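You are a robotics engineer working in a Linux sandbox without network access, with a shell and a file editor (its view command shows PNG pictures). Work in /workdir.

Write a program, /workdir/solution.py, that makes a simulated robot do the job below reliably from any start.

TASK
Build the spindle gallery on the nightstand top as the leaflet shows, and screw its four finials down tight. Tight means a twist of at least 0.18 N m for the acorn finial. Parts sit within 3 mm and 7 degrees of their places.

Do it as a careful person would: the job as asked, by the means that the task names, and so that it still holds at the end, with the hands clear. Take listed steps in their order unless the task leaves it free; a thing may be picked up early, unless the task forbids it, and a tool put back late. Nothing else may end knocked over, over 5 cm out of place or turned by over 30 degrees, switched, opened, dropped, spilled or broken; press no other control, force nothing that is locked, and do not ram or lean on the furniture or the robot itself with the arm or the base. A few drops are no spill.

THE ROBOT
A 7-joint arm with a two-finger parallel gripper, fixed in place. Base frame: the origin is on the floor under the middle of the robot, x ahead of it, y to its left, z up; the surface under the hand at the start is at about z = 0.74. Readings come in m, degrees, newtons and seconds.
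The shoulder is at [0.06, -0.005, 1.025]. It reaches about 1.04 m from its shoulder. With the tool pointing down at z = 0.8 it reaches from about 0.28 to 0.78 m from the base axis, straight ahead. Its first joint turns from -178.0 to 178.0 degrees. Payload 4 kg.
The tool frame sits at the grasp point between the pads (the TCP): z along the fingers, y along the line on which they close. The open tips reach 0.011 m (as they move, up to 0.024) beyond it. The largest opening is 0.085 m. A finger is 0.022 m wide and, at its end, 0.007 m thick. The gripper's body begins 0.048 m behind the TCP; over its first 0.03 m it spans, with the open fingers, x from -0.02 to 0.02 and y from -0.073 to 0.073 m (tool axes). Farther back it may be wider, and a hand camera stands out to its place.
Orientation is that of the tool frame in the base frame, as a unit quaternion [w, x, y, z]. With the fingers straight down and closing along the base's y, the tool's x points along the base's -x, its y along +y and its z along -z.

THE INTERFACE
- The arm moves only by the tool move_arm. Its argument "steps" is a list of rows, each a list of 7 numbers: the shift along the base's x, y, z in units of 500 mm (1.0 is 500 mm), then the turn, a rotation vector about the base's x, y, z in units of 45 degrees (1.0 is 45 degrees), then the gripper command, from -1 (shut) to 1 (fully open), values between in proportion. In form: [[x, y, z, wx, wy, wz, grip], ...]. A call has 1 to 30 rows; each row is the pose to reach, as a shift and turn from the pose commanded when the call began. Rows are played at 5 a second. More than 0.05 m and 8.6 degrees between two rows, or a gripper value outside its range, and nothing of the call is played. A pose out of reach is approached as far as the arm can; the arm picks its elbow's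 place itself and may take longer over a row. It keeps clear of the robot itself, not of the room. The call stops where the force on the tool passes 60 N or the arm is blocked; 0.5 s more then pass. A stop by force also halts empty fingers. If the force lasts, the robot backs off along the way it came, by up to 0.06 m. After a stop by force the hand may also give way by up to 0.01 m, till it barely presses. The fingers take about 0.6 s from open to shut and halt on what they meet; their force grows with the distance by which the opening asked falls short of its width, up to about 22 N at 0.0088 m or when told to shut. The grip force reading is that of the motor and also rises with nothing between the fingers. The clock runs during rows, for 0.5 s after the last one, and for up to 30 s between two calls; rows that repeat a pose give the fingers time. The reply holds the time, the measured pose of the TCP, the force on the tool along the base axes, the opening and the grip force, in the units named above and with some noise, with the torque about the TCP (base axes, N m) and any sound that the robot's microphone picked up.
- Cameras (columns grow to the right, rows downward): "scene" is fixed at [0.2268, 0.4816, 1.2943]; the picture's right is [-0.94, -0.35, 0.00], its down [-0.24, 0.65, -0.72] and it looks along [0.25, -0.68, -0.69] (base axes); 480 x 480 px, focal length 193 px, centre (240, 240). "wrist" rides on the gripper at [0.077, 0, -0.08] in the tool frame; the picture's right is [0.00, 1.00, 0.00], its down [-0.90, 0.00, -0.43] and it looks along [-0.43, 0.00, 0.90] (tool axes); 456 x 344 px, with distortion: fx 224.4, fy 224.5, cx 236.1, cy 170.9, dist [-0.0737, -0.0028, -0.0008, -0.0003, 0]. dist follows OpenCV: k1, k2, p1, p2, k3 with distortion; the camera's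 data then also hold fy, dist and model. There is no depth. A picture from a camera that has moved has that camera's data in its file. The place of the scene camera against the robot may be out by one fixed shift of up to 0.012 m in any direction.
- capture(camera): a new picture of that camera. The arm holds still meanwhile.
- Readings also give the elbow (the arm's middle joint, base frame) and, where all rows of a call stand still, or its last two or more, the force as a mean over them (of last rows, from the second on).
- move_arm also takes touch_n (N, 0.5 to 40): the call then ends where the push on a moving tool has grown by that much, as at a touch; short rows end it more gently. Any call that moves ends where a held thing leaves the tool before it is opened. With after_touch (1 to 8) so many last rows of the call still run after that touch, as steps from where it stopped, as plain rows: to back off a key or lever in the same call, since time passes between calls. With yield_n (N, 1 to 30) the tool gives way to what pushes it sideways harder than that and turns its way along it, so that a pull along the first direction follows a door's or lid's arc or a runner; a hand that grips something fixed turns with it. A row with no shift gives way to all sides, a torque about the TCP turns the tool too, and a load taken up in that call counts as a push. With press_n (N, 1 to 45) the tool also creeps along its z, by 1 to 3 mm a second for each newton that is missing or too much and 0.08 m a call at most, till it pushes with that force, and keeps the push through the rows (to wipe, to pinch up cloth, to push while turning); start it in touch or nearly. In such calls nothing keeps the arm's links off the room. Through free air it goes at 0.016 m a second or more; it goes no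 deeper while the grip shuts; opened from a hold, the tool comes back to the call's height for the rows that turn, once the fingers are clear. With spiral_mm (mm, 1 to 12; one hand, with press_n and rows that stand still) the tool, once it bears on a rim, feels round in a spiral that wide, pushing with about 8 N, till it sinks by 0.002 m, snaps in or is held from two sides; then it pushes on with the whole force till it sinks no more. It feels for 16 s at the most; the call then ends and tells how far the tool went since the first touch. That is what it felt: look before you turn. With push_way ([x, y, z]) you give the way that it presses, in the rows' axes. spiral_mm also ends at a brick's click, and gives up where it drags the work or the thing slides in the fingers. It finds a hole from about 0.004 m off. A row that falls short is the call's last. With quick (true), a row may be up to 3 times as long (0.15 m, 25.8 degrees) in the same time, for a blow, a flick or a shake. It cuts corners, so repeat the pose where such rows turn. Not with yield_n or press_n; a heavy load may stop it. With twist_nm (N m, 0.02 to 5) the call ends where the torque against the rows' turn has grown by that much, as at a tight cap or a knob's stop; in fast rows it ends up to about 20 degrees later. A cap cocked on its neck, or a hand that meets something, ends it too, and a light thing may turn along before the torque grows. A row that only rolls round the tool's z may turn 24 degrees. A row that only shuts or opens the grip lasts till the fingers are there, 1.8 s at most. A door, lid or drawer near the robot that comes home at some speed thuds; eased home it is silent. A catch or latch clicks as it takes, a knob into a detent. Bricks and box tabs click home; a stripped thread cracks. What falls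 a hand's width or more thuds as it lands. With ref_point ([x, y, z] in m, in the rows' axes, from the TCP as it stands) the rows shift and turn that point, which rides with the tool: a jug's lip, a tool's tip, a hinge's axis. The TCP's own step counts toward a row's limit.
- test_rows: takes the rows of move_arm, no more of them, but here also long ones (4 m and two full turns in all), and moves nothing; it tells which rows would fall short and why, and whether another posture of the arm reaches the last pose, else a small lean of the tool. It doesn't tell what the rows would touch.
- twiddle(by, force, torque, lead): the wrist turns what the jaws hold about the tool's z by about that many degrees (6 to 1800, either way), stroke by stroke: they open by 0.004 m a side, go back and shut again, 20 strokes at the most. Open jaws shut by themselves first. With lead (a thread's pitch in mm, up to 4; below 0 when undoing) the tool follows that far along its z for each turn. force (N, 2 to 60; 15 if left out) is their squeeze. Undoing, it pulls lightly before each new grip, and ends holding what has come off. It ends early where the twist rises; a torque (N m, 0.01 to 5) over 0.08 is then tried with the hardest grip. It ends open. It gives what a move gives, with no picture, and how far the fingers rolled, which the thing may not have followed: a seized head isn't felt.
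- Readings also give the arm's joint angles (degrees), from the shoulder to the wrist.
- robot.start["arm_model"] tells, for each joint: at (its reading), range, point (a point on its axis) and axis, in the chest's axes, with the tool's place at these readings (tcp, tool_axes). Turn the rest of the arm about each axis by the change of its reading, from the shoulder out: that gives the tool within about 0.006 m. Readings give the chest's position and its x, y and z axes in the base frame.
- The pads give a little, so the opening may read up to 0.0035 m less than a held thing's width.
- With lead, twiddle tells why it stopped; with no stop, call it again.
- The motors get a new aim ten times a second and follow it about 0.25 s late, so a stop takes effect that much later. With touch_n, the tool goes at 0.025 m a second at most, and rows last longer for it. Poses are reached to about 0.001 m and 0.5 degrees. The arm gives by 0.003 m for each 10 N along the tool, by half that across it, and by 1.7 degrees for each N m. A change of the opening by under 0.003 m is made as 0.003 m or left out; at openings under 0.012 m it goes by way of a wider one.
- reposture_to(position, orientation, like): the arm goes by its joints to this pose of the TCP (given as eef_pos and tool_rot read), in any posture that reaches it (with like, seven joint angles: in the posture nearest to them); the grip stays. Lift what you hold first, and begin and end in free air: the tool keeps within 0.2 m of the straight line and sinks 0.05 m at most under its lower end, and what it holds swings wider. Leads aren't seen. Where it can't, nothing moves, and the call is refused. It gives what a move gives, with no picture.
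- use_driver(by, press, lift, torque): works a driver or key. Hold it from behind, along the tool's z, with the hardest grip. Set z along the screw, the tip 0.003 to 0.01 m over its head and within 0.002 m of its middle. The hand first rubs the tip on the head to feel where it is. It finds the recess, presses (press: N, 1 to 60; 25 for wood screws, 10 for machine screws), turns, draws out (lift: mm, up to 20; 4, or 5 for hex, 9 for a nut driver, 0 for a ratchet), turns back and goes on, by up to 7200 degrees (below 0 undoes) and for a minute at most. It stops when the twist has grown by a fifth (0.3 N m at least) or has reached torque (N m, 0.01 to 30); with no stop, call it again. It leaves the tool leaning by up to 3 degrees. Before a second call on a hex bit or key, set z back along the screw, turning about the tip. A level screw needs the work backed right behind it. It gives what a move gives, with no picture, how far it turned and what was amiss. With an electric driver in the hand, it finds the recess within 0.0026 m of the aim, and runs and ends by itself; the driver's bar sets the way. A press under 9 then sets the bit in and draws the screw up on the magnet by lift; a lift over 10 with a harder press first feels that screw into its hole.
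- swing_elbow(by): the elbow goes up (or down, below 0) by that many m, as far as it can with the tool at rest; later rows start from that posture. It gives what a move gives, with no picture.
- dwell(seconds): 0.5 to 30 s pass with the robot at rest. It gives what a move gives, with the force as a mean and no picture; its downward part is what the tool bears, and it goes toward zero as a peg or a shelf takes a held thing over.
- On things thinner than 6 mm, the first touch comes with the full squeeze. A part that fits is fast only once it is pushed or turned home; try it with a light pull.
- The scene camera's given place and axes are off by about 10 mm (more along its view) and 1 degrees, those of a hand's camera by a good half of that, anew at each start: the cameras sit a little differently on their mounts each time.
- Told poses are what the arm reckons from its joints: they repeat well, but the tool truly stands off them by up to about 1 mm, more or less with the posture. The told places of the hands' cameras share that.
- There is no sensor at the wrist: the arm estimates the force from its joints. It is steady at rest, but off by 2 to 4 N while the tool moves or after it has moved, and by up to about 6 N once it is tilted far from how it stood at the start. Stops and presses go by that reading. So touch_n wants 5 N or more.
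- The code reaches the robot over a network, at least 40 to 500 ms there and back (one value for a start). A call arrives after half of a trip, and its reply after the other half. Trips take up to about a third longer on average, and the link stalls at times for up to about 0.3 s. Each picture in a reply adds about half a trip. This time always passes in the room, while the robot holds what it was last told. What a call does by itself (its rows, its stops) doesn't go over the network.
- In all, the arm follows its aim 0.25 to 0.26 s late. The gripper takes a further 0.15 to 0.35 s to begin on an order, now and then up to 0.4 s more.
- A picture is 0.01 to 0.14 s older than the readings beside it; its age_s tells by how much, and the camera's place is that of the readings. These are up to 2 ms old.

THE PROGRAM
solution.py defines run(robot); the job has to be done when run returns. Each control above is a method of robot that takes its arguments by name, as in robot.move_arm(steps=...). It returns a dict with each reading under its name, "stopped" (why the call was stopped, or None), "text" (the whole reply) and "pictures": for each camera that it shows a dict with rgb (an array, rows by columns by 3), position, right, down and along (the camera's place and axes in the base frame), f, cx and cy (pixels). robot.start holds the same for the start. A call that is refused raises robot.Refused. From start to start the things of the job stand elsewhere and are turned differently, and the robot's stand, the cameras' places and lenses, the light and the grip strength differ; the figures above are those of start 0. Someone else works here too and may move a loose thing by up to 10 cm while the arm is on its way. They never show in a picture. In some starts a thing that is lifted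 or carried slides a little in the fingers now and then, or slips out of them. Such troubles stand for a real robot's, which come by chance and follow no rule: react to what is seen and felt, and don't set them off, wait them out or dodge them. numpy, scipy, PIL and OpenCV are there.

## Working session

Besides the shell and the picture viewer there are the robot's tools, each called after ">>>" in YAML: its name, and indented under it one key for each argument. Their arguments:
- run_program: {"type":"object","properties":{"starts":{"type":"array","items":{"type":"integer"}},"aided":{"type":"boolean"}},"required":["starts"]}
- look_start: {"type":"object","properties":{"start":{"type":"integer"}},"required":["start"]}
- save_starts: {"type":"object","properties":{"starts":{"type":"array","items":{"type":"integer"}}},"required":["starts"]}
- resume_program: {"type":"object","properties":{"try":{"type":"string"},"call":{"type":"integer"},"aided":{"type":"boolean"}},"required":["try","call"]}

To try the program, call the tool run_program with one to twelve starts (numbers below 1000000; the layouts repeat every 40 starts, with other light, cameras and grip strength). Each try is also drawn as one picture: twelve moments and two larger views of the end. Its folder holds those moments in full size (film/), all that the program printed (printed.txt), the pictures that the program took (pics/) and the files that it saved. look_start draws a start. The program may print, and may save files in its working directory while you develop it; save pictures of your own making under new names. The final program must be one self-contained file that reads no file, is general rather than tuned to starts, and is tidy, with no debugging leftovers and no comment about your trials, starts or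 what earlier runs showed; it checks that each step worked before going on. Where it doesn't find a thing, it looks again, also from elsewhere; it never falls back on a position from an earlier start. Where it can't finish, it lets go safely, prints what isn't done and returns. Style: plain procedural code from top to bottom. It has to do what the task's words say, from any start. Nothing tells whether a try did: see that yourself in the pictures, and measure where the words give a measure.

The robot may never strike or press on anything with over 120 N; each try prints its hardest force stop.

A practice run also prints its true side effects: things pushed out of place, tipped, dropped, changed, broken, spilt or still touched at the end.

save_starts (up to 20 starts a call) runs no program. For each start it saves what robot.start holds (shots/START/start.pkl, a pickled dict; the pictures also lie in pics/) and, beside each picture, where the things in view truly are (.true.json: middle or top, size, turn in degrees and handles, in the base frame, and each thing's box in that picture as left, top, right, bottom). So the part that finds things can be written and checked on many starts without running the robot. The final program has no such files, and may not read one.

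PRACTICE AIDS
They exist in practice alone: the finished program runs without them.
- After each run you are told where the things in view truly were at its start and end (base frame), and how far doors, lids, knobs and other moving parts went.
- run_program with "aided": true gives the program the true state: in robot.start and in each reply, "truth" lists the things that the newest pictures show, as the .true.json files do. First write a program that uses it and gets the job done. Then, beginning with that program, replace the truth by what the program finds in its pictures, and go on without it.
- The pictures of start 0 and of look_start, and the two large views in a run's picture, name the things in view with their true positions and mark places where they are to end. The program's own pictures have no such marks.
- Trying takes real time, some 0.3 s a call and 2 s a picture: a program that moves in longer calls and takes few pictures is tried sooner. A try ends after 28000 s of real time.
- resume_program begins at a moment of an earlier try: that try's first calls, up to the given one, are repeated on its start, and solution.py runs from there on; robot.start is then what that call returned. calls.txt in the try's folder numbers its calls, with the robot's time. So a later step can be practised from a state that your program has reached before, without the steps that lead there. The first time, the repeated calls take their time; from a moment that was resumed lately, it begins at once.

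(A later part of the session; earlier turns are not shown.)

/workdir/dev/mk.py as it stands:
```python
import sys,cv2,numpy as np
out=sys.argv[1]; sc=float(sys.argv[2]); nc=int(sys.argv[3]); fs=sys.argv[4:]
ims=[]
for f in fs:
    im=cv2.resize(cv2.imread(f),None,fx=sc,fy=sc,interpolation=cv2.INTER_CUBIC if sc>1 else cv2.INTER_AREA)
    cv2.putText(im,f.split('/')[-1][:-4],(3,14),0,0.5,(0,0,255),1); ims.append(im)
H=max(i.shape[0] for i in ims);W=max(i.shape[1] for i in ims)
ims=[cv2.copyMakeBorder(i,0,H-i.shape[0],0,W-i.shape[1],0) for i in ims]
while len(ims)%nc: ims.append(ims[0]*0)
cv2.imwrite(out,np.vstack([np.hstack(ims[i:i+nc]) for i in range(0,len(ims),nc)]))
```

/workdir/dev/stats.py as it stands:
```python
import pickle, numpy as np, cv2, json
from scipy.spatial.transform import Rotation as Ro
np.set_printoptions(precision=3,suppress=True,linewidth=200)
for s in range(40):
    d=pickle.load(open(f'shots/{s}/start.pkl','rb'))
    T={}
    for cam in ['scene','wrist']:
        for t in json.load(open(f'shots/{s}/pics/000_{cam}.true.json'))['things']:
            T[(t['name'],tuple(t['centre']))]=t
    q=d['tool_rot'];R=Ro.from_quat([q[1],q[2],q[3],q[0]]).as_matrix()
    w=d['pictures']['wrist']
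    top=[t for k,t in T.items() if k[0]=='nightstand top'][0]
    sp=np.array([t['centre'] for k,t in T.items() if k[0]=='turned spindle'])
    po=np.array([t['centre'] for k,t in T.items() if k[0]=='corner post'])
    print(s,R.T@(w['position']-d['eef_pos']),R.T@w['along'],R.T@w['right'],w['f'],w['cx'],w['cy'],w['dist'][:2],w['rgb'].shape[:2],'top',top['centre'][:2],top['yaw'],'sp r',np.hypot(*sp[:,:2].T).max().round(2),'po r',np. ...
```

```bash
cd /workdir && python3 dev/stats.py | cut -c1-260
```

```text
0 [ 0.077  0.001 -0.081] [-0.429 -0.     0.903] [-0.001  1.    -0.   ] 224.4 236.1 170.9 [-0.074 -0.003] (344, 456) top [0.492, 0.109] -94.0 sp r 0.6 po r [0.63 0.54 0.37 0.33] [0.74, 0.834]
1 [ 0.076  0.    -0.081] [-0.428  0.     0.904] [-0.002  1.    -0.001] 224.4 236.1 170.9 [-0.074 -0.003] (344, 456) top [0.302, 0.55] -40.0 sp r 0.75 po r [0.51 0.44 0.57 0.62] [0.74, 0.834]
2 [ 0.076  0.    -0.08 ] [-0.429 -0.001  0.903] [-0.001  1.     0.   ] 224.4 236.1 170.9 [-0.074 -0.003] (344, 456) top [0.554, 0.22] -93.0 sp r 0.72 po r [0.56 0.64 0.69 0.48] [0.74, 0.834]
3 [ 0.077  0.001 -0.08 ] [-0.429 -0.001  0.903] [-0.001  1.     0.   ] 224.4 236.1 170.9 [-0.074 -0.003] (344, 456) top [0.295, 0.553] -42.0 sp r 0.75 po r [0.5  0.75 0.54 0.5 ] [0.74, 0.834]
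4 [ 0.078  0.001 -0.081] [-0.431 -0.001  0.902] [0.    1.    0.001] 224.4 236.1 170.9 [-0.074 -0.003] (344, 456) top [0.302, 0.498] -48.0 sp r 0.71 po r [0.72 0.62 0.7  0.57] [0.74, 0.834]
5 [ 0.076  0.    -0.08 ] [-0.429  0.001  0.903] [-0.     1.    -0.001] 224.4 236.1 170.9 [-0.074 -0.003] (344, 456) top [0.429, 0.506] -40.0 sp r 0.74 po r [0.53 0.94 0.79 0.64] [0.74, 0.834]
6 [ 0.076 -0.001 -0.081] [-0.431  0.001  0.902] [-0.     1.    -0.001] 224.4 236.1 170.9 [-0.074 -0.003] (344, 456) top [0.433, 0.54] 145.0 sp r 0.74 po r [0.59 0.54 0.84 0.56] [0.74, 0.834]
7 [ 0.076  0.    -0.08 ] [-0.431  0.     0.903] [ 0.  1. -0.] 224.4 236.1 170.9 [-0.074 -0.003] (344, 456) top [0.477, 0.173] -90.0 sp r 0.68 po r [0.56 0.69 0.53 0.43] [0.74, 0.834]
8 [ 0.076 -0.    -0.08 ] [-0.432  0.001  0.902] [-0.001  1.    -0.002] 224.4 236.1 170.9 [-0.074 -0.003] (344, 456) top [0.602, 0.136] 86.0 sp r 0.75 po r [0.55 0.65 0.48 0.64] [0.74, 0.834]
9 [ 0.077 -0.001 -0.081] [-0.43   0.     0.903] [0.001 1.    0.   ] 224.4 236.1 170.9 [-0.074 -0.003] (344, 456) top [0.479, 0.21] -97.0 sp r 0.68 po r [0.51 0.4  0.5  0.4 ] [0.74, 0.834]
10 [ 0.077  0.    -0.08 ] [-0.431  0.     0.902] [0.001 1.    0.   ] 224.4 236.1 170.9 [-0.074 -0.003] (344, 456) top [0.484, 0.146] -91.0 sp r 0.68 po r [0.45 0.34 0.63 0.39] [0.74, 0.834]
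11 [ 0.076 -0.    -0.08 ] [-0.43   0.001  0.903] [-0.001  1.    -0.001] 224.4 236.1 170.9 [-0.074 -0.003] (344, 456) top [0.489, 0.084] -97.0 sp r 0.6 po r [0.47 0.64 0.64 0.52] [0.74, 0.834]
12 [ 0.077  0.001 -0.081] [-0.429  0.     0.903] [-0.     1.    -0.001] 224.4 236.1 170.9 [-0.074 -0.003] (344, 456) top [0.336, 0.509] 150.0 sp r 0.68 po r [0.41 0.76 0.78 0.49] [0.74, 0.834]
13 [ 0.078 -0.    -0.081] [-0.43   0.002  0.903] [ 0.002  1.    -0.001] 224.4 236.1 170.9 [-0.074 -0.003] (344, 456) top [0.479, 0.173] -105.0 sp r 0.68 po r [0.41 0.44 0.62 0.43] [0.74, 0.834]
14 [ 0.076  0.001 -0.08 ] [-0.429 -0.     0.903] [0. 1. 0.] 224.4 236.1 170.9 [-0.074 -0.003] (344, 456) top [0.525, 0.216] -82.0 sp r 0.71 po r [0.48 0.42 0.73 0.61] [0.74, 0.834]
15 [ 0.076  0.    -0.081] [-0.43  -0.001  0.903] [-0.001  1.     0.001] 224.4 236.1 170.9 [-0.074 -0.003] (344, 456) top [0.539, 0.276] -75.0 sp r 0.75 po r [0.51 0.41 0.43 0.72] [0.74, 0.834]
16 [ 0.077  0.001 -0.08 ] [-0.43  -0.     0.903] [-0.001  1.    -0.   ] 224.4 236.1 170.9 [-0.074 -0.003] (344, 456) top [0.457, 0.23] -90.0 sp r 0.72 po r [0.31 0.33 0.39 0.47] [0.74, 0.834]
17 [ 0.078 -0.001 -0.081] [-0.431 -0.002  0.902] [-0.002  1.     0.001] 224.4 236.1 170.9 [-0.074 -0.003] (344, 456) top [0.301, 0.527] 144.0 sp r 0.71 po r [0.58 0.53 0.7  0.64] [0.74, 0.834]
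18 [ 0.077  0.001 -0.081] [-0.432 -0.001  0.902] [0.001 1.    0.001] 224.4 236.1 170.9 [-0.074 -0.003] (344, 456) top [0.405, 0.475] -58.0 sp r 0.69 po r [0.61 0.64 0.59 0.76] [0.74, 0.834]
19 [ 0.077 -0.001 -0.08 ] [-0.429  0.001  0.903] [ 0.001  1.    -0.001] 224.4 236.1 170.9 [-0.074 -0.003] (344, 456) top [0.361, 0.515] -58.0 sp r 0.72 po r [0.57 0.79 0.65 0.62] [0.74, 0.834]
20 [ 0.077 -0.001 -0.08 ] [-0.431 -0.     0.902] [0. 1. 0.] 224.4 236.1 170.9 [-0.074 -0.003] (344, 456) top [0.482, 0.125] -80.0 sp r 0.6 po r [0.55 0.53 0.44 0.36] [0.74, 0.834]
21 [ 0.077  0.001 -0.08 ] [-0.431 -0.001  0.902] [-0.003  1.     0.   ] 224.4 236.1 170.9 [-0.074 -0.003] (344, 456) top [0.364, 0.421] -45.0 sp r 0.65 po r [0.64 0.69 0.45 0.64] [0.74, 0.834]
22 [ 0.078 -0.001 -0.081] [-0.431 -0.     0.902] [0.001 1.    0.001] 224.4 236.1 170.9 [-0.074 -0.003] (344, 456) top [0.336, 0.575] 143.0 sp r 0.75 po r [0.55 0.5  0.75 0.55] [0.74, 0.834]
23 [ 0.078 -0.    -0.08 ] [-0.429 -0.001  0.903] [-0.001  1.     0.001] 224.4 236.1 170.9 [-0.074 -0.003] (344, 456) top [0.539, 0.174] 92.0 sp r 0.71 po r [0.53 0.41 0.52 0.51] [0.74, 0.834]
24 [ 0.078 -0.    -0.081] [-0.431  0.     0.902] [0.001 1.    0.001] 224.4 236.1 170.9 [-0.074 -0.003] (344, 456) top [0.406, 0.481] -67.0 sp r 0.69 po r [0.83 0.6  0.85 0.45] [0.74, 0.834]
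25 [ 0.077  0.001 -0.08 ] [-0.431  0.001  0.902] [-0.001  1.    -0.002] 224.4 236.1 170.9 [-0.074 -0.003] (344, 456) top [0.556, 0.216] 95.0 sp r 0.71 po r [0.68 0.53 0.58 0.39] [0.74, 0.834]
26 [ 0.077  0.001 -0.081] [-0.429 -0.     0.903] [0.001 1.    0.001] 224.4 236.1 170.9 [-0.074 -0.003] (344, 456) top [0.462, 0.188] -84.0 sp r 0.64 po r [0.46 0.55 0.51 0.61] [0.74, 0.834]
27 [ 0.076  0.    -0.08 ] [-0.432  0.001  0.902] [ 0.001  1.    -0.001] 224.4 236.1 170.9 [-0.074 -0.003] (344, 456) top [0.296, 0.559] -45.0 sp r 0.75 po r [0.71 0.65 0.5  0.65] [0.74, 0.834]Traceback (most recent call last):
  File "/workdir/dev/stats.py", line 15, in <module>
    print(s,R.T@(w['position']-d['eef_pos']),R.T@w['along'],R.T@w['right'],w['f'],w['cx'],w['cy'],w['dist'][:2],w['rgb'].shape[:2],'top',top['centre'][:2],top['yaw'],'sp r',np.hypot(*sp[:,:2].T).max().round(2),'po r',np.hypot(*po[:,:2].T).round(2), top['foot_top_z'])
                                                                                                                                                                                       ~~^^^^^^
IndexError: too many indices for array: array is 1-dimensional, but 2 were indexed
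```

```bash
cd /workdir && python3 dev/mk.py dev/o.png 1 4 $(for s in 0 1 2 3 4 5 6 7 8 9 10 11 12 13 14 15; do echo shots/$s/pics/000_wrist.png; done)
```

```text
(no output)
```

View /workdir/dev/o.png

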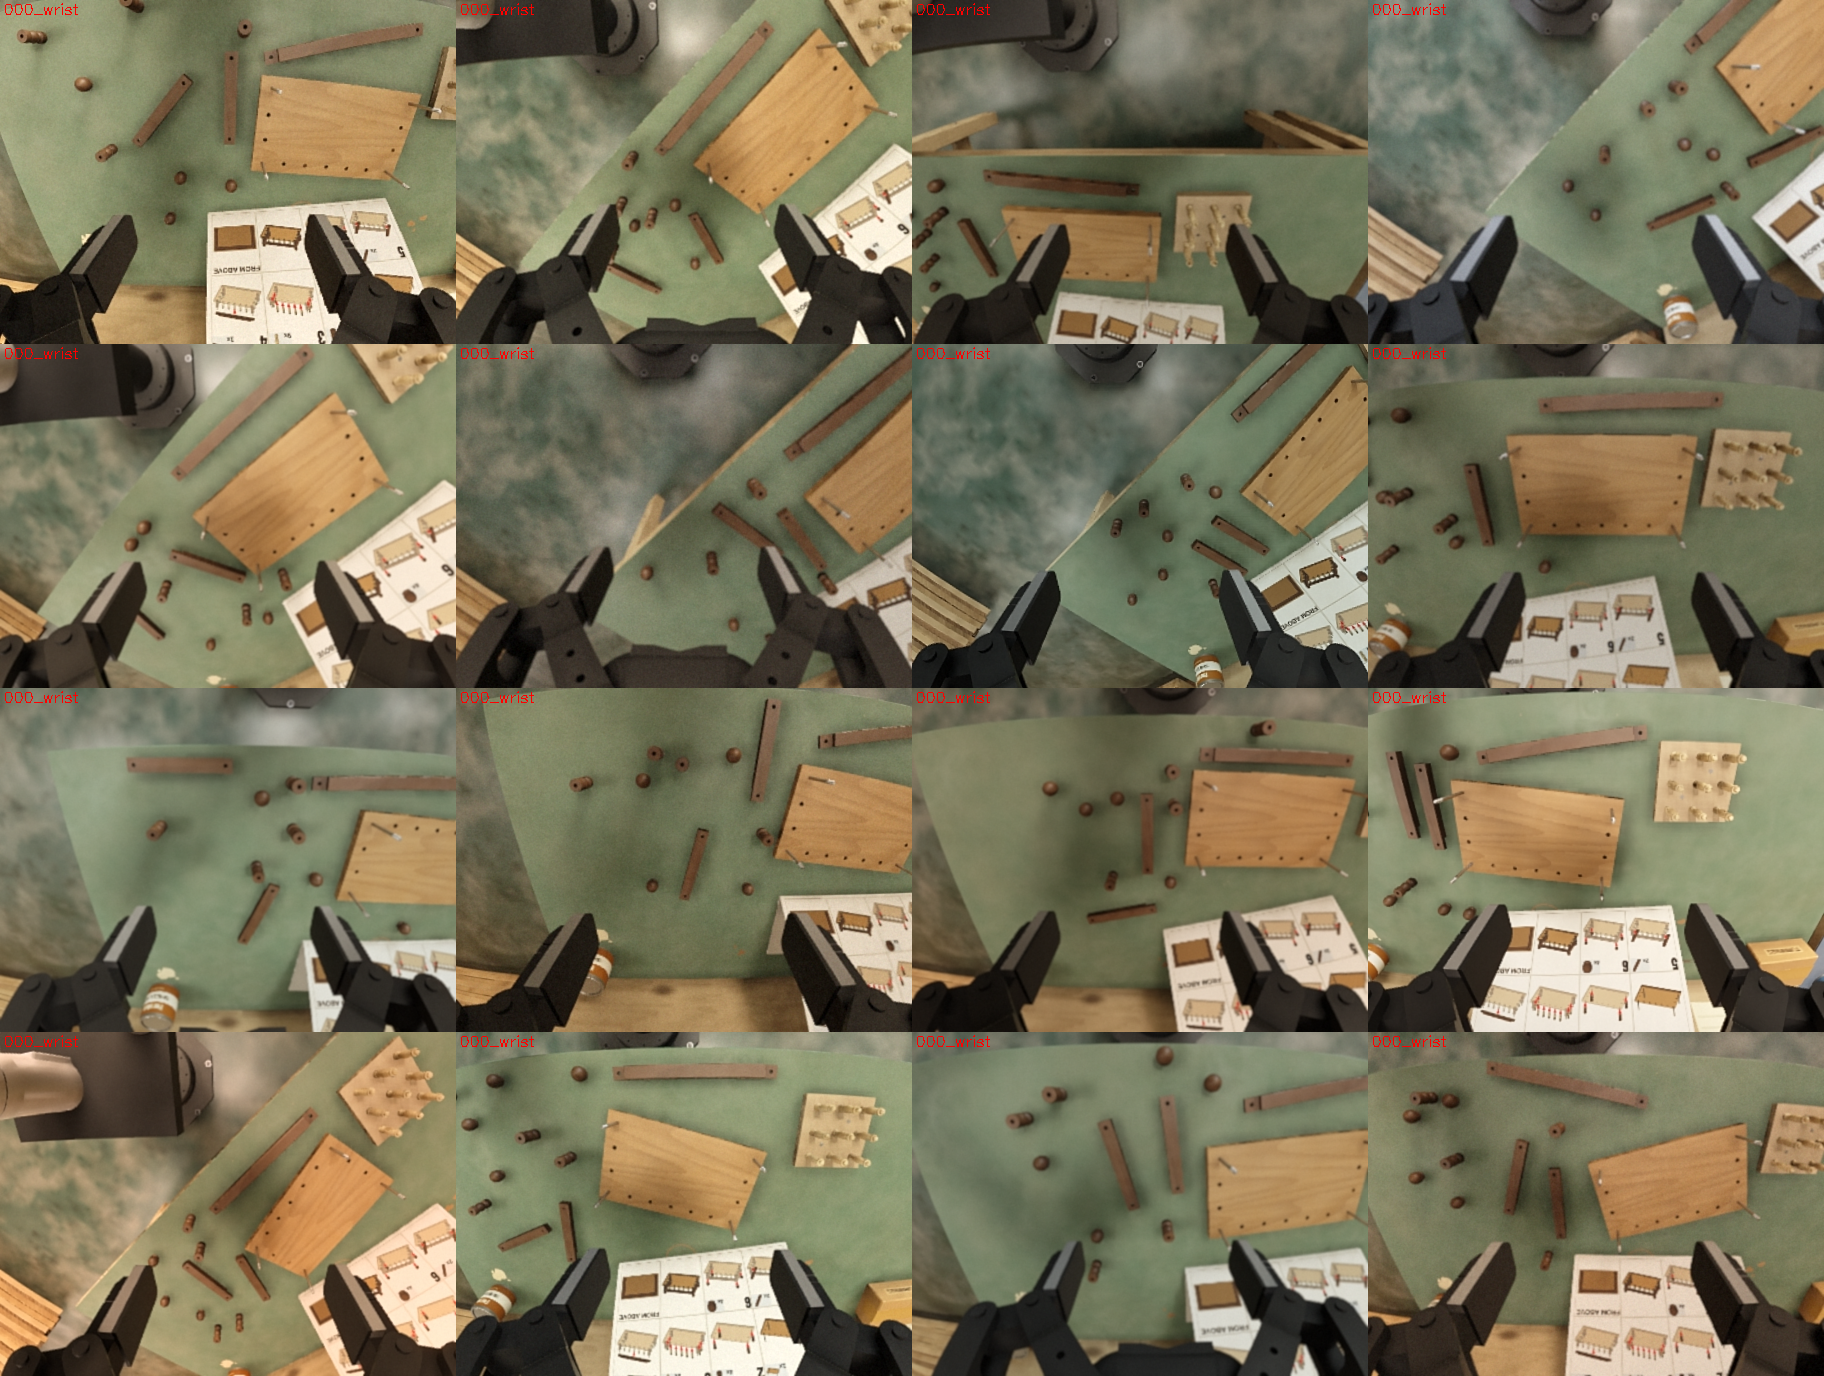

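```bash
cd /workdir && for r in 005 007 008 009 010 011; do echo $r; python3 -c "
import pickle,sys
L=pickle.load(open('runs/${r}_start0/log.pkl','rb'))
print([(i,l[0]) for i,l in enumerate(L)])
"; ls runs/${r}_start0/pics | wc -l; done; cat runs/011_start0/printed.txt | head -50 | cut -c1-250
```

```text
005
[(0, 'cal'), (1, 'cal'), (2, 'cal'), (3, 'cal'), (4, 'cal'), (5, 'cal'), (6, 'cal'), (7, 'cal'), (8, 'cal'), (9, 'cal'), (10, 'cal'), (11, 'cal'), (12, 'cal'), (13, 'cal'), (14, 'grip'), (15, 'grip'), (16, 'grip'), (17, 'grip'), (18, 'grip'), (19, 'grip'), (20, 'grip')]
46
007
[(0, 'post'), (1, 'post'), (2, 'post'), (3, 'post'), (4, 'rail'), (5, 'rail'), (6, 'fin'), (7, 'fin'), (8, 'rod'), (9, 'rod'), (10, 'spin'), (11, 'spin'), (12, 'spin'), (13, 'lrail'), (14, 'leaf'), (15, 'leaf')]
36
008
[(0, 'pre'), (1, 'at'), (2, 'held'), (3, 'held'), (4, 'over'), (5, 'after'), (6, 'after'), (7, 'after'), (8, 'after'), (9, 'after'), (10, 'after'), (11, 'after'), (12, 'after'), (13, 'after'), (14, 'after'), (15, 'after'), (16, 'done')]
38
009
[(0, 'p'), (1, 'p'), (2, 'p'), (3, 'p'), (4, 'spre'), (5, 'sheld'), (6, 'sover'), (7, 'sdone'), (8, 'spre'), (9, 'sheld'), (10, 'sover'), (11, 'sdone'), (12, 'all')]
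30
010
[(0, 'rail'), (1, 'at'), (2, 'grip'), (3, 'held'), (4, 'over'), (5, 'in'), (6, 'in'), (7, 'done'), (8, 'rail'), (9, 'at'), (10, 'grip'), (11, 'held'), (12, 'over'), (13, 'in'), (14, 'in'), (15, 'done'), (16, 'rail'), (17, 'at'), (18, 'grip'), (19, 'held'), (20, 'over'), (21, 'in'), (22, 'in'), (23, 'done')]
50
011
[(0, 'fin'), (1, 'grip'), (2, 'over'), (3, 'on'), (4, 'tw'), (5, 'tw'), (6, 'tw'), (7, 'done'), (8, 'fin'), (9, 'grip'), (10, 'over'), (11, 'on'), (12, 'tw'), (13, 'tw'), (14, 'tw'), (15, 'tw'), (16, 'done'), (17, 'fin'), (18, 'grip'), (19, 'over'), (20, 'on'), (21, 'tw'), (22, 'tw'), (23, 'tw'), (24, 'tw'), (25, 'tw'), (26, 'done')]
56
r 13.831259727478027 -0.06565124272749995 -0.00666594385038799
[ 0.5906 -0.1995  0.754 ]
z=0.7679 xy=[0.5906, -0.2003] F=[-0.3, 0.3, -0.3] M=[-0.17, -0.12, 0.09] o=0.0261 g=22.1 st=None 
(0, array([ 0. ,  0. , -0.5]))
z=0.8575 xy=[0.5537, -0.0302] F=[-0.2, -1.2, 0.6] M=[0.16, -0.04, 0.09] o=0.0261 g=21.9 st=stopped in row 15: the force on the tool changed by as much as was asked; the commanded pose now lies on the row's line, as far along as the tool got  [-0.5763
z=0.8556 xy=[0.5542, -0.031] F=[-0.3, 1.0, -0.6] M=[-0.34, -0.08, 0.11] o=0.0387 g=0.1 st=None  [-0.0763 -0.76   -6.3   ] 767.3 ['strokes: 6'] ['chest axes', 'fingers rolled', 'strokes']
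z=0.8535 xy=[0.5533, -0.0325] F=[0.4, -0.3, -0.1] M=[0.07, -0.03, 0.19] o=0.0387 g=0.0 st=None  [-0.9763 -2.26   -8.4   ] 840.1 ['strokes: 6'] ['chest axes', 'fingers rolled', 'strokes']
z=0.8527 xy=[0.5536, -0.0324] F=[-0.8, 0.2, -0.8] M=[-0.17, -0.06, 0.01] o=0.0396 g=0.0 st=the twist at the wrist rose to the torque asked for  [-0.6763 -2.16   -9.2   ] 889.4 ['strokes: 5', 'stopped: the twist at the wrist rose to the torque asked f
[('nightstand top', [0.492, 0.108, 0.787], -95.0)]
r 13.869124412536621 0.07760826522767506 0.08391391405574611
[ 0.3994 -0.3626  0.754 ]
z=0.7684 xy=[0.3997, -0.3633] F=[0.6, 0.6, -0.9] M=[-0.1, -0.01, 0.09] o=0.0252 g=21.8 st=None 
(7, array([-0.1, -0.9,  1.2]))
z=0.8582 xy=[0.575, 0.2378] F=[-1.1, -1.5, 0.5] M=[0.26, -0.06, 0.21] o=0.0252 g=22.1 st=stopped in row 15: the force on the tool changed by as much as was asked; the commanded pose now lies on the row's line, as far along as the tool got  [ 0.3854 -
z=0.8566 xy=[0.5748, 0.2378] F=[-0.5, 0.0, -1.1] M=[-0.09, -0.02, 0.05] o=0.0384 g=0.1 st=None  [ 0.1854 -1.1929 -5.8   ] 989.8 ['strokes: 6'] ['chest axes', 'fingers rolled', 'strokes']
z=0.8545 xy=[0.5747, 0.2373] F=[-0.4, 0.6, 0.3] M=[-0.14, 0.01, 0.13] o=0.0384 g=0.2 st=None  [ 0.0854 -1.6929 -7.9   ] 1049.8 ['strokes: 6'] ['chest axes', 'fingers rolled', 'strokes']
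z=0.8526 xy=[0.5755, 0.237] F=[0.0, -0.4, -0.4] M=[-0.12, -0.1, -0.02] o=0.0384 g=0.1 st=None  [ 0.8854 -1.9929 -9.8   ] 1110.1 ['strokes: 6'] ['chest axes', 'fingers rolled', 'strokes']
z=0.8525 xy=[0.5753, 0.2369] F=[0.3, 1.5, 0.3] M=[-0.26, 0.04, 0.15] o=0.0384 g=0.2 st=the twist at the wrist rose to the torque asked for  [ 0.6854 -2.0929 -9.9   ] 1123.1 ['strokes: 2', 'stopped: the twist at the wrist rose to the torque asked for'
[('nightstand top', [0.492, 0.108, 0.787], -95.0)]
r 13.873381614685059 -0.1870587287163365 0.07808273134466637
[ 0.6099 -0.0927  0.754 ]
z=0.7676 xy=[0.61, -0.0936] F=[0.7, 1.3, -0.7] M=[-0.27, 0.1, 0.12] o=0.0255 g=21.1 st=None 
(7, array([ 0. , -0.5,  0.4]))
z=0.8615 xy=[0.4117, -0.0199] F=[-1.2, -0.3, 0.2] M=[-0.11, -0.2, 0.28] o=0.0255 g=21.8 st=stopped in row 9: the force on the tool changed by as much as was asked; the commanded pose now lies on the row's line, as far along as the tool got  [ 1.0146 
z=0.8599 xy=[0.4099, -0.0206] F=[-0.2, 0.5, 1.1] M=[0.01, -0.06, 0.11] o=0.0384 g=0.1 st=None  [-0.7854 -1.2071 -1.8   ] 1225.4 ['strokes: 6'] ['chest axes', 'fingers rolled', 'strokes']
z=0.8585 xy=[0.4098, -0.0213] F=[-0.1, 1.5, 1.2] M=[-0.18, 0.03, 0.09] o=0.0384 g=0.0 st=None  [-0.8854 -1.9071 -3.2   ] 1285.8 ['strokes: 5'] ['chest axes', 'fingers rolled', 'strokes']
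z=0.8573 xy=[0.4093, -0.0202] F=[-0.5, 0.4, 2.0] M=[-0.19, -0.15, 0.06] o=0.0384 g=0.2 st=None  [-1.3854 -0.8071 -4.4   ] 1346.4 ['strokes: 5'] ['chest axes', 'fingers rolled', 'strokes']
z=0.8595 xy=[0.406, -0.0171] F=[-0.1, 0.2, 1.5] M=[-0.09, 0.1, 0.22] o=0.0393 g=0.0 st=None  [-4.6854  2.2929 -2.2   ] 1411.4 ['strokes: 6'] ['chest axes', 'fingers rolled', 'strokes']
z=0.8607 xy=[0.4061, -0.0166] F=[0.7, 0.0, -0.5] M=[-0.01, 0.07, 0.05] o=0.0396 g=0.1 st=the twist at the wrist rose to the torque asked for  [-4.5854  2.7929 -1.    ] 1458.0 ['strokes: 6', 'stopped: the twist at the wrist rose to the torque asked fo
[('nightstand top', [0.491, 0.11, 0.787], -96.0)]
```

```bash
cd /workdir && cat > dev/logm.py <<'E'
import sys,pickle,cv2,numpy as np
# logm.py out scale ncols run:idx,idx,...
out=sys.argv[1]; sc=float(sys.argv[2]); nc=int(sys.argv[3]); ims=[]
for a in sys.argv[4:]:
    run,idx=a.split(':'); import glob
    L=pickle.load(open(glob.glob(f'runs/{run}_*/log.pkl')[0],'rb'))
    for i in idx.split(','):
        l=L[int(i)]; im=cv2.resize(l[1]['rgb'][:,:,::-1].copy(),None,fx=sc,fy=sc,interpolation=cv2.INTER_CUBIC)
        cv2.putText(im,f'{run}:{i} {l[0]}',(3,14),0,0.5,(0,0,255),1); ims.append(im)
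H=max(i.shape[0] for i in ims);W=max(i.shape[1] for i in ims)
ims=[cv2.copyMakeBorder(i,0,H-i.shape[0],0,W-i.shape[1],0) for i in ims]
while len(ims)%nc: ims.append(ims[0]*0)
cv2.imwrite(out,np.vstack([np.hstack(ims[i:i+nc]) for i in range(0,len(ims),nc)]))
E
python3 dev/logm.py dev/o.png 1 4 008:0,2,4,16 009:4,5,6,12 010:0,4,8,12 011:0,2,3,7
```

```text
(no output)
```

View /workdir/dev/o.png

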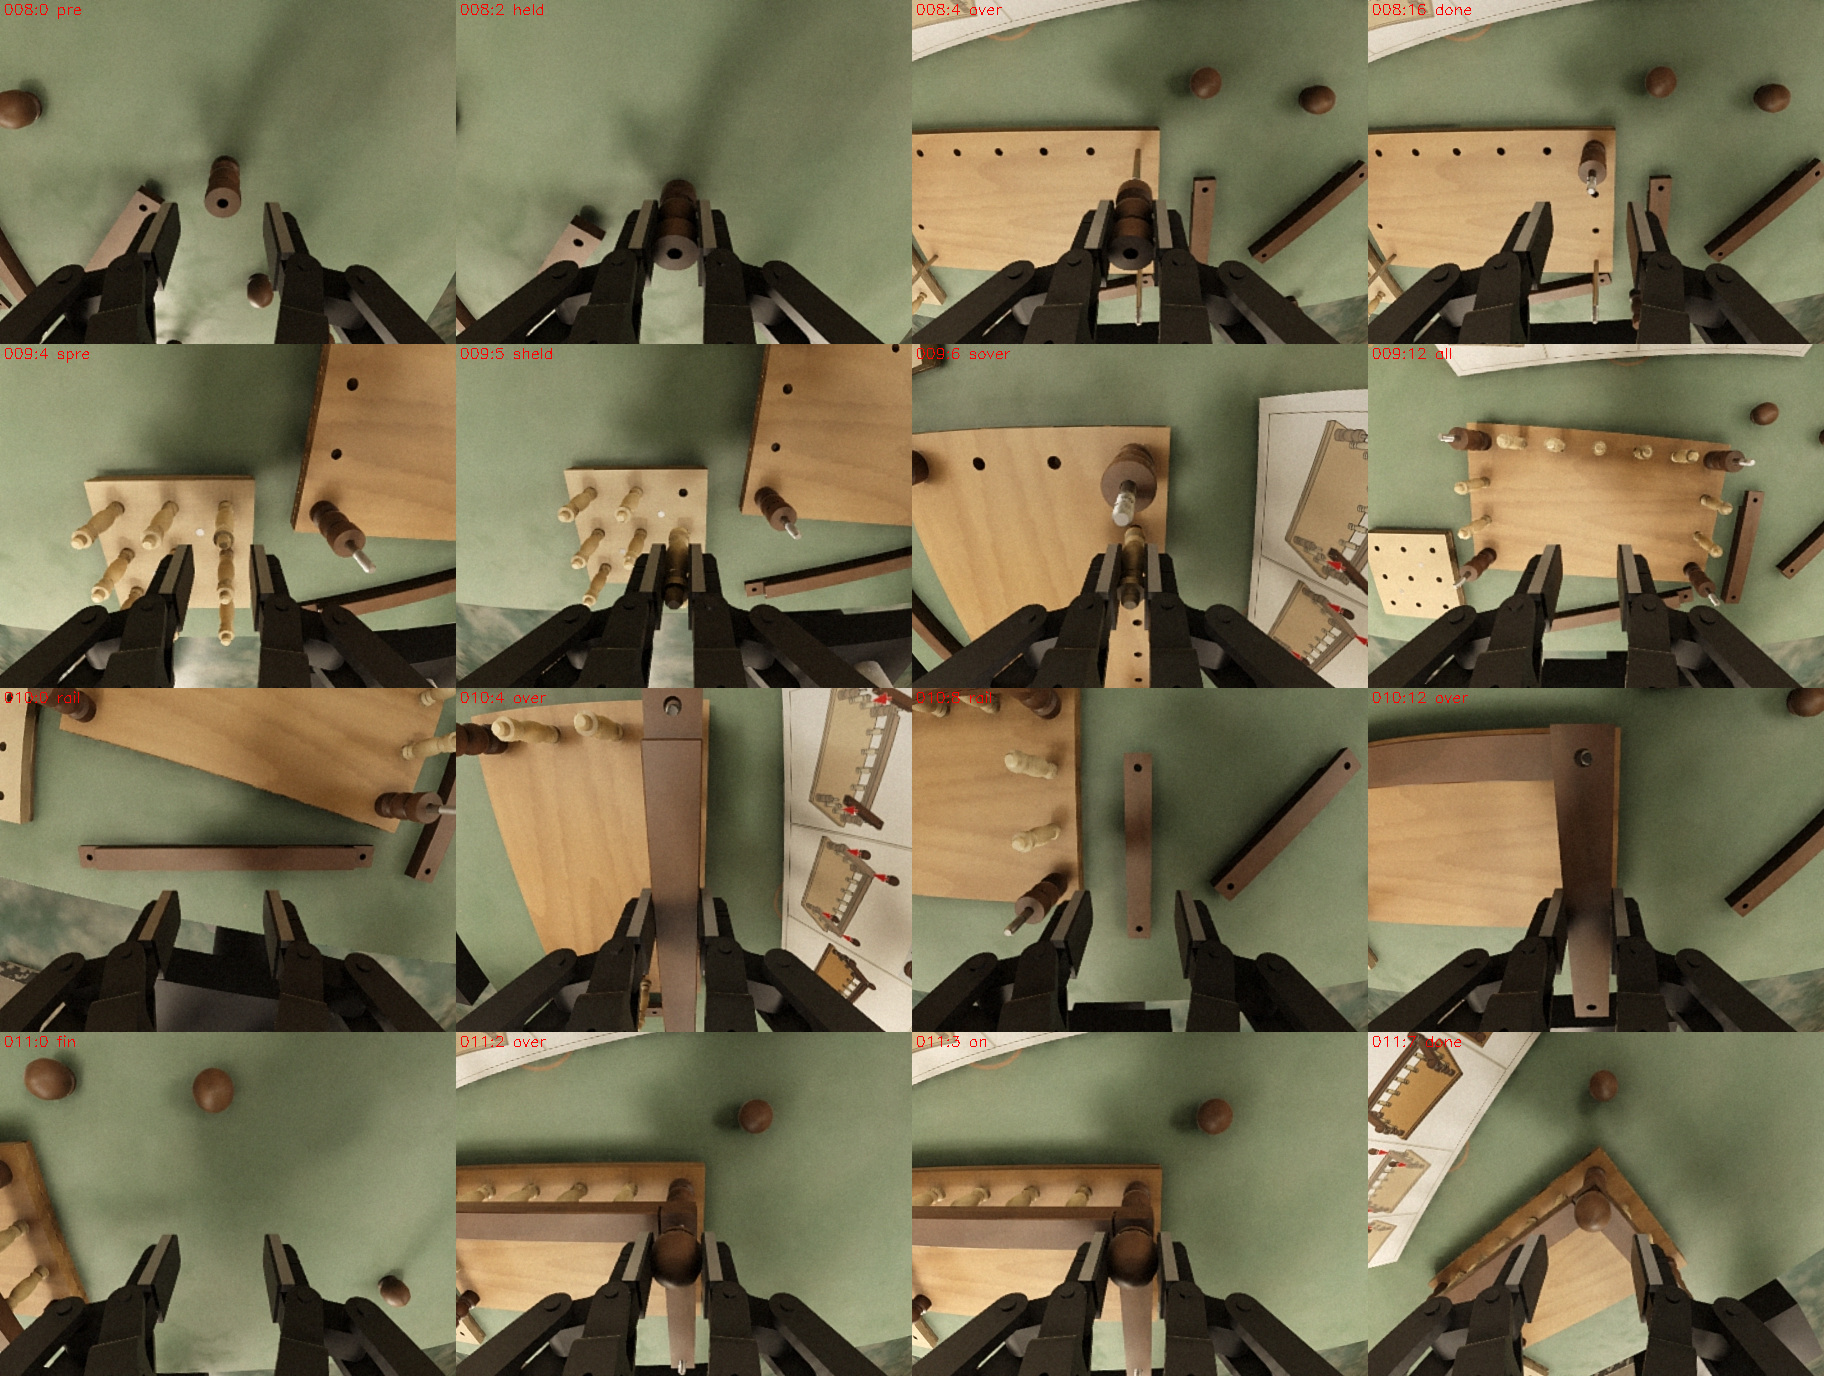

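```bash
cd /workdir && cat > dev/lay.py <<'E'
import json,numpy as np,pickle
from scipy.spatial.transform import Rotation as Ro
def layout(s):
    T={}
    for cam in ['scene','wrist']:
        for t in json.load(open(f'shots/{s}/pics/000_{cam}.true.json'))['things']:
            T[(t['name'],tuple(t['centre']))]=t
    return list(T.values())
if __name__=='__main__':
  np.set_printoptions(precision=3,suppress=True,linewidth=220)
  sh=np.array([0.06,0])
  for s in range(40):
    T=layout(s); g=lambda n:[t for t in T if t['name']==n]
    top=g('nightstand top')[0]; a=np.radians(top['yaw']); M=np.array([[np.cos(a),-np.sin(a)],[np.sin(a),np.cos(a)]])
    rods=np.array([[x,y] for x in(-.135,.135) for y in(-.072,.072)])@M.T+top['centre'][:2]
    d=lambda n: np.array(sorted([np.linalg.norm(t['centre'][:2]-sh) for t in g(n)]))
    rr=np.linalg.norm(rods-sh,axis=1)
    rails=[(round(float(np.linalg.norm(t['centre'][:2]-sh)),2),int((t['yaw']-np.degrees(np.arctan2(t['centre'][1],t['centre'][0]-.06))+90)%180-90)) for t in g('long rail')+g('short rail')]
    sp=d('turned spindle')
    print(s,'rods',rr.min().round(3),rr.max().round(3),'sp',sp.max().round(3) if len(sp) else None,'post',d('corner post'),'fin',d('acorn finial'),rails,[ (t['centre'],t['size'],t['yaw']) for t in g('leaflet')])
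E
python3 dev/lay.py
```

```text
0 rods 0.351 0.566 sp 0.563 post [0.269 0.33  0.504 0.579] fin [] [(0.29, 81), (0.38, 12)] []
1 rods 0.506 0.716 sp 0.746 post [0.389 0.455 0.515 0.563] fin [] [(0.44, 72), (0.65, -14)] []
2 rods 0.424 0.672 sp 0.672 post [0.421 0.502 0.582 0.633] fin [0.7] [(0.39, 54), (0.5, -55), (0.51, 9)] []
3 rods 0.5 0.72 sp 0.746 post [0.447 0.451 0.488 0.703] fin [] [(0.46, 65), (0.72, 65)] []
4 rods 0.447 0.678 sp 0.711 post [0.515 0.555 0.655 0.675] fin [] [(0.42, 57), (0.59, 13)] []
5 rods 0.56 0.719 sp 0.722 post [0.475 0.583 0.744 0.88 ] fin [] [(0.48, 74), (0.63, 6)] []
6 rods 0.599 0.741 sp 0.722 post [0.491 0.504 0.531 0.782] fin [] [(0.49, 68), (0.68, 22)] []
7 rods 0.347 0.578 sp 0.634 post [0.385 0.475 0.5   0.637] fin [] [(0.35, 54), (0.46, 6)] []
8 rods 0.461 0.677 sp 0.705 post [0.421 0.495 0.584 0.598] fin [] [(0.39, 87), (0.69, -6)] []
9 rods 0.342 0.608 sp 0.641 post [0.343 0.349 0.441 0.469] fin [0.401 0.598] [(0.34, 56), (0.29, -4), (0.53, 0)] []
10 rods 0.35 0.571 sp 0.634 post [0.279 0.332 0.391 0.568] fin [] [(0.34, 63), (0.46, 11)] []
11 rods 0.344 0.558 sp 0.563 post [0.431 0.471 0.587 0.596] fin [] [(0.3, 69), (0.39, 13)] []
12 rods 0.521 0.668 sp 0.675 post [0.365 0.437 0.708 0.726] fin [] [(0.41, 69), (0.6, -10)] []
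13 rods 0.32 0.596 sp 0.641 post [0.355 0.384 0.386 0.572] fin [] [(0.31, 49), (0.58, 2)] []
14 rods 0.419 0.63 sp 0.672 post [0.363 0.427 0.551 0.672] fin [] [(0.39, 62), (0.4, 10)] []
15 rods 0.462 0.667 sp 0.711 post [0.355 0.367 0.449 0.662] fin [] [(0.3, 63), (0.53, -3)] []
16 rods 0.339 0.594 sp 0.682 post [0.245 0.27  0.337 0.408] fin [] [(0.37, 42), (0.41, -8)] []
17 rods 0.496 0.687 sp 0.711 post [0.47  0.525 0.584 0.654] fin [] [(0.38, 73), (0.49, -7)] []
18 rods 0.48 0.711 sp 0.681 post [0.534 0.554 0.582 0.706] fin [] [(0.45, 72), (0.53, 35)] []
19 rods 0.478 0.728 sp 0.713 post [0.512 0.556 0.595 0.734] fin [0.451 0.579] [(0.44, 73), (0.55, -1), (0.68, 10)] []
20 rods 0.375 0.542 sp 0.563 post [0.314 0.388 0.481 0.495] fin [] [(0.28, 62), (0.34, 18)] []
21 rods 0.444 0.624 sp 0.642 post [0.395 0.583 0.589 0.639] fin [] [(0.38, 64), (0.47, -59)] []
22 rods 0.553 0.744 sp 0.746 post [0.459 0.496 0.5   0.701] fin [] [(0.44, 66), (0.58, -3)] []
23 rods 0.413 0.629 sp 0.672 post [0.353 0.453 0.455 0.478] fin [] [(0.37, 55), (0.56, 77)] []
24 rods 0.467 0.728 sp 0.681 post [0.4   0.546 0.774 0.801] fin [] [(0.54, 46), (0.54, 19)] []
25 rods 0.442 0.661 sp 0.672 post [0.331 0.474 0.52  0.627] fin [] [(0.38, 51), (0.42, 7)] []
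26 rods 0.348 0.566 sp 0.601 post [0.41  0.464 0.494 0.563] fin [] [(0.27, 55), (0.54, -57)] []
27 rods 0.499 0.731 sp 0.746 post [0.442 0.596 0.599 0.66 ] fin [] [(0.47, 55), (0.55, -1)] []
28 rods 0.385 0.6 sp None post [0.305 0.382 0.428 0.654] fin [0.29  0.307 0.307 0.532] [(0.31, 50), (0.54, 70), (0.5, -31)] []
29 rods 0.343 0.646 sp 0.682 post [0.238 0.335 0.42  0.433] fin [] [(0.33, 44), (0.38, -4)] []
30 rods 0.377 0.586 sp 0.634 post [0.271 0.303 0.527 0.632] fin [] [(0.33, 65), (0.5, -5)] []
31 rods 0.372 0.588 sp 0.601 post [0.246 0.494 0.52  0.566] fin [] [(0.32, 57), (0.37, 18)] []
32 rods 0.423 0.657 sp 0.675 post [0.373 0.487 0.604 0.721] fin [] [(0.39, -70), (0.57, 12)] []
33 rods 0.531 0.745 sp 0.713 post [0.407 0.41  0.588 0.675] fin [] [(0.46, 61), (0.55, 17)] []
34 rods 0.569 0.721 sp 0.746 post [0.383 0.53  0.557 0.651] fin [] [(0.64, 35), (0.55, 4), (0.51, 15)] []
35 rods 0.523 0.674 sp 0.705 post [0.446 0.563 0.616 0.661] fin [] [(0.42, 66), (0.51, 4)] []
36 rods 0.446 0.683 sp 0.704 post [0.357 0.458 0.509 0.517] fin [] [(0.4, 57), (0.5, 9)] []
37 rods 0.467 0.666 sp 0.679 post [0.407 0.493 0.494 0.636] fin [0.372 0.373 0.44  0.583] [(0.4, 58), (0.74, 75), (0.45, -68)] [([0.501, 0.663, 0.873], [0.42, 0.193, 0.265], -35.0)]
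38 rods 0.355 0.612 sp 0.641 post [0.223 0.406 0.486 0.663] fin [] [(0.36, 53), (0.34, -26)] []
39 rods 0.463 0.715 sp 0.711 post [0.348 0.475 0.722 0.771] fin [0.33  0.4   0.578 0.656] [(0.44, 68), (0.49, 7), (0.45, 21)] []
```

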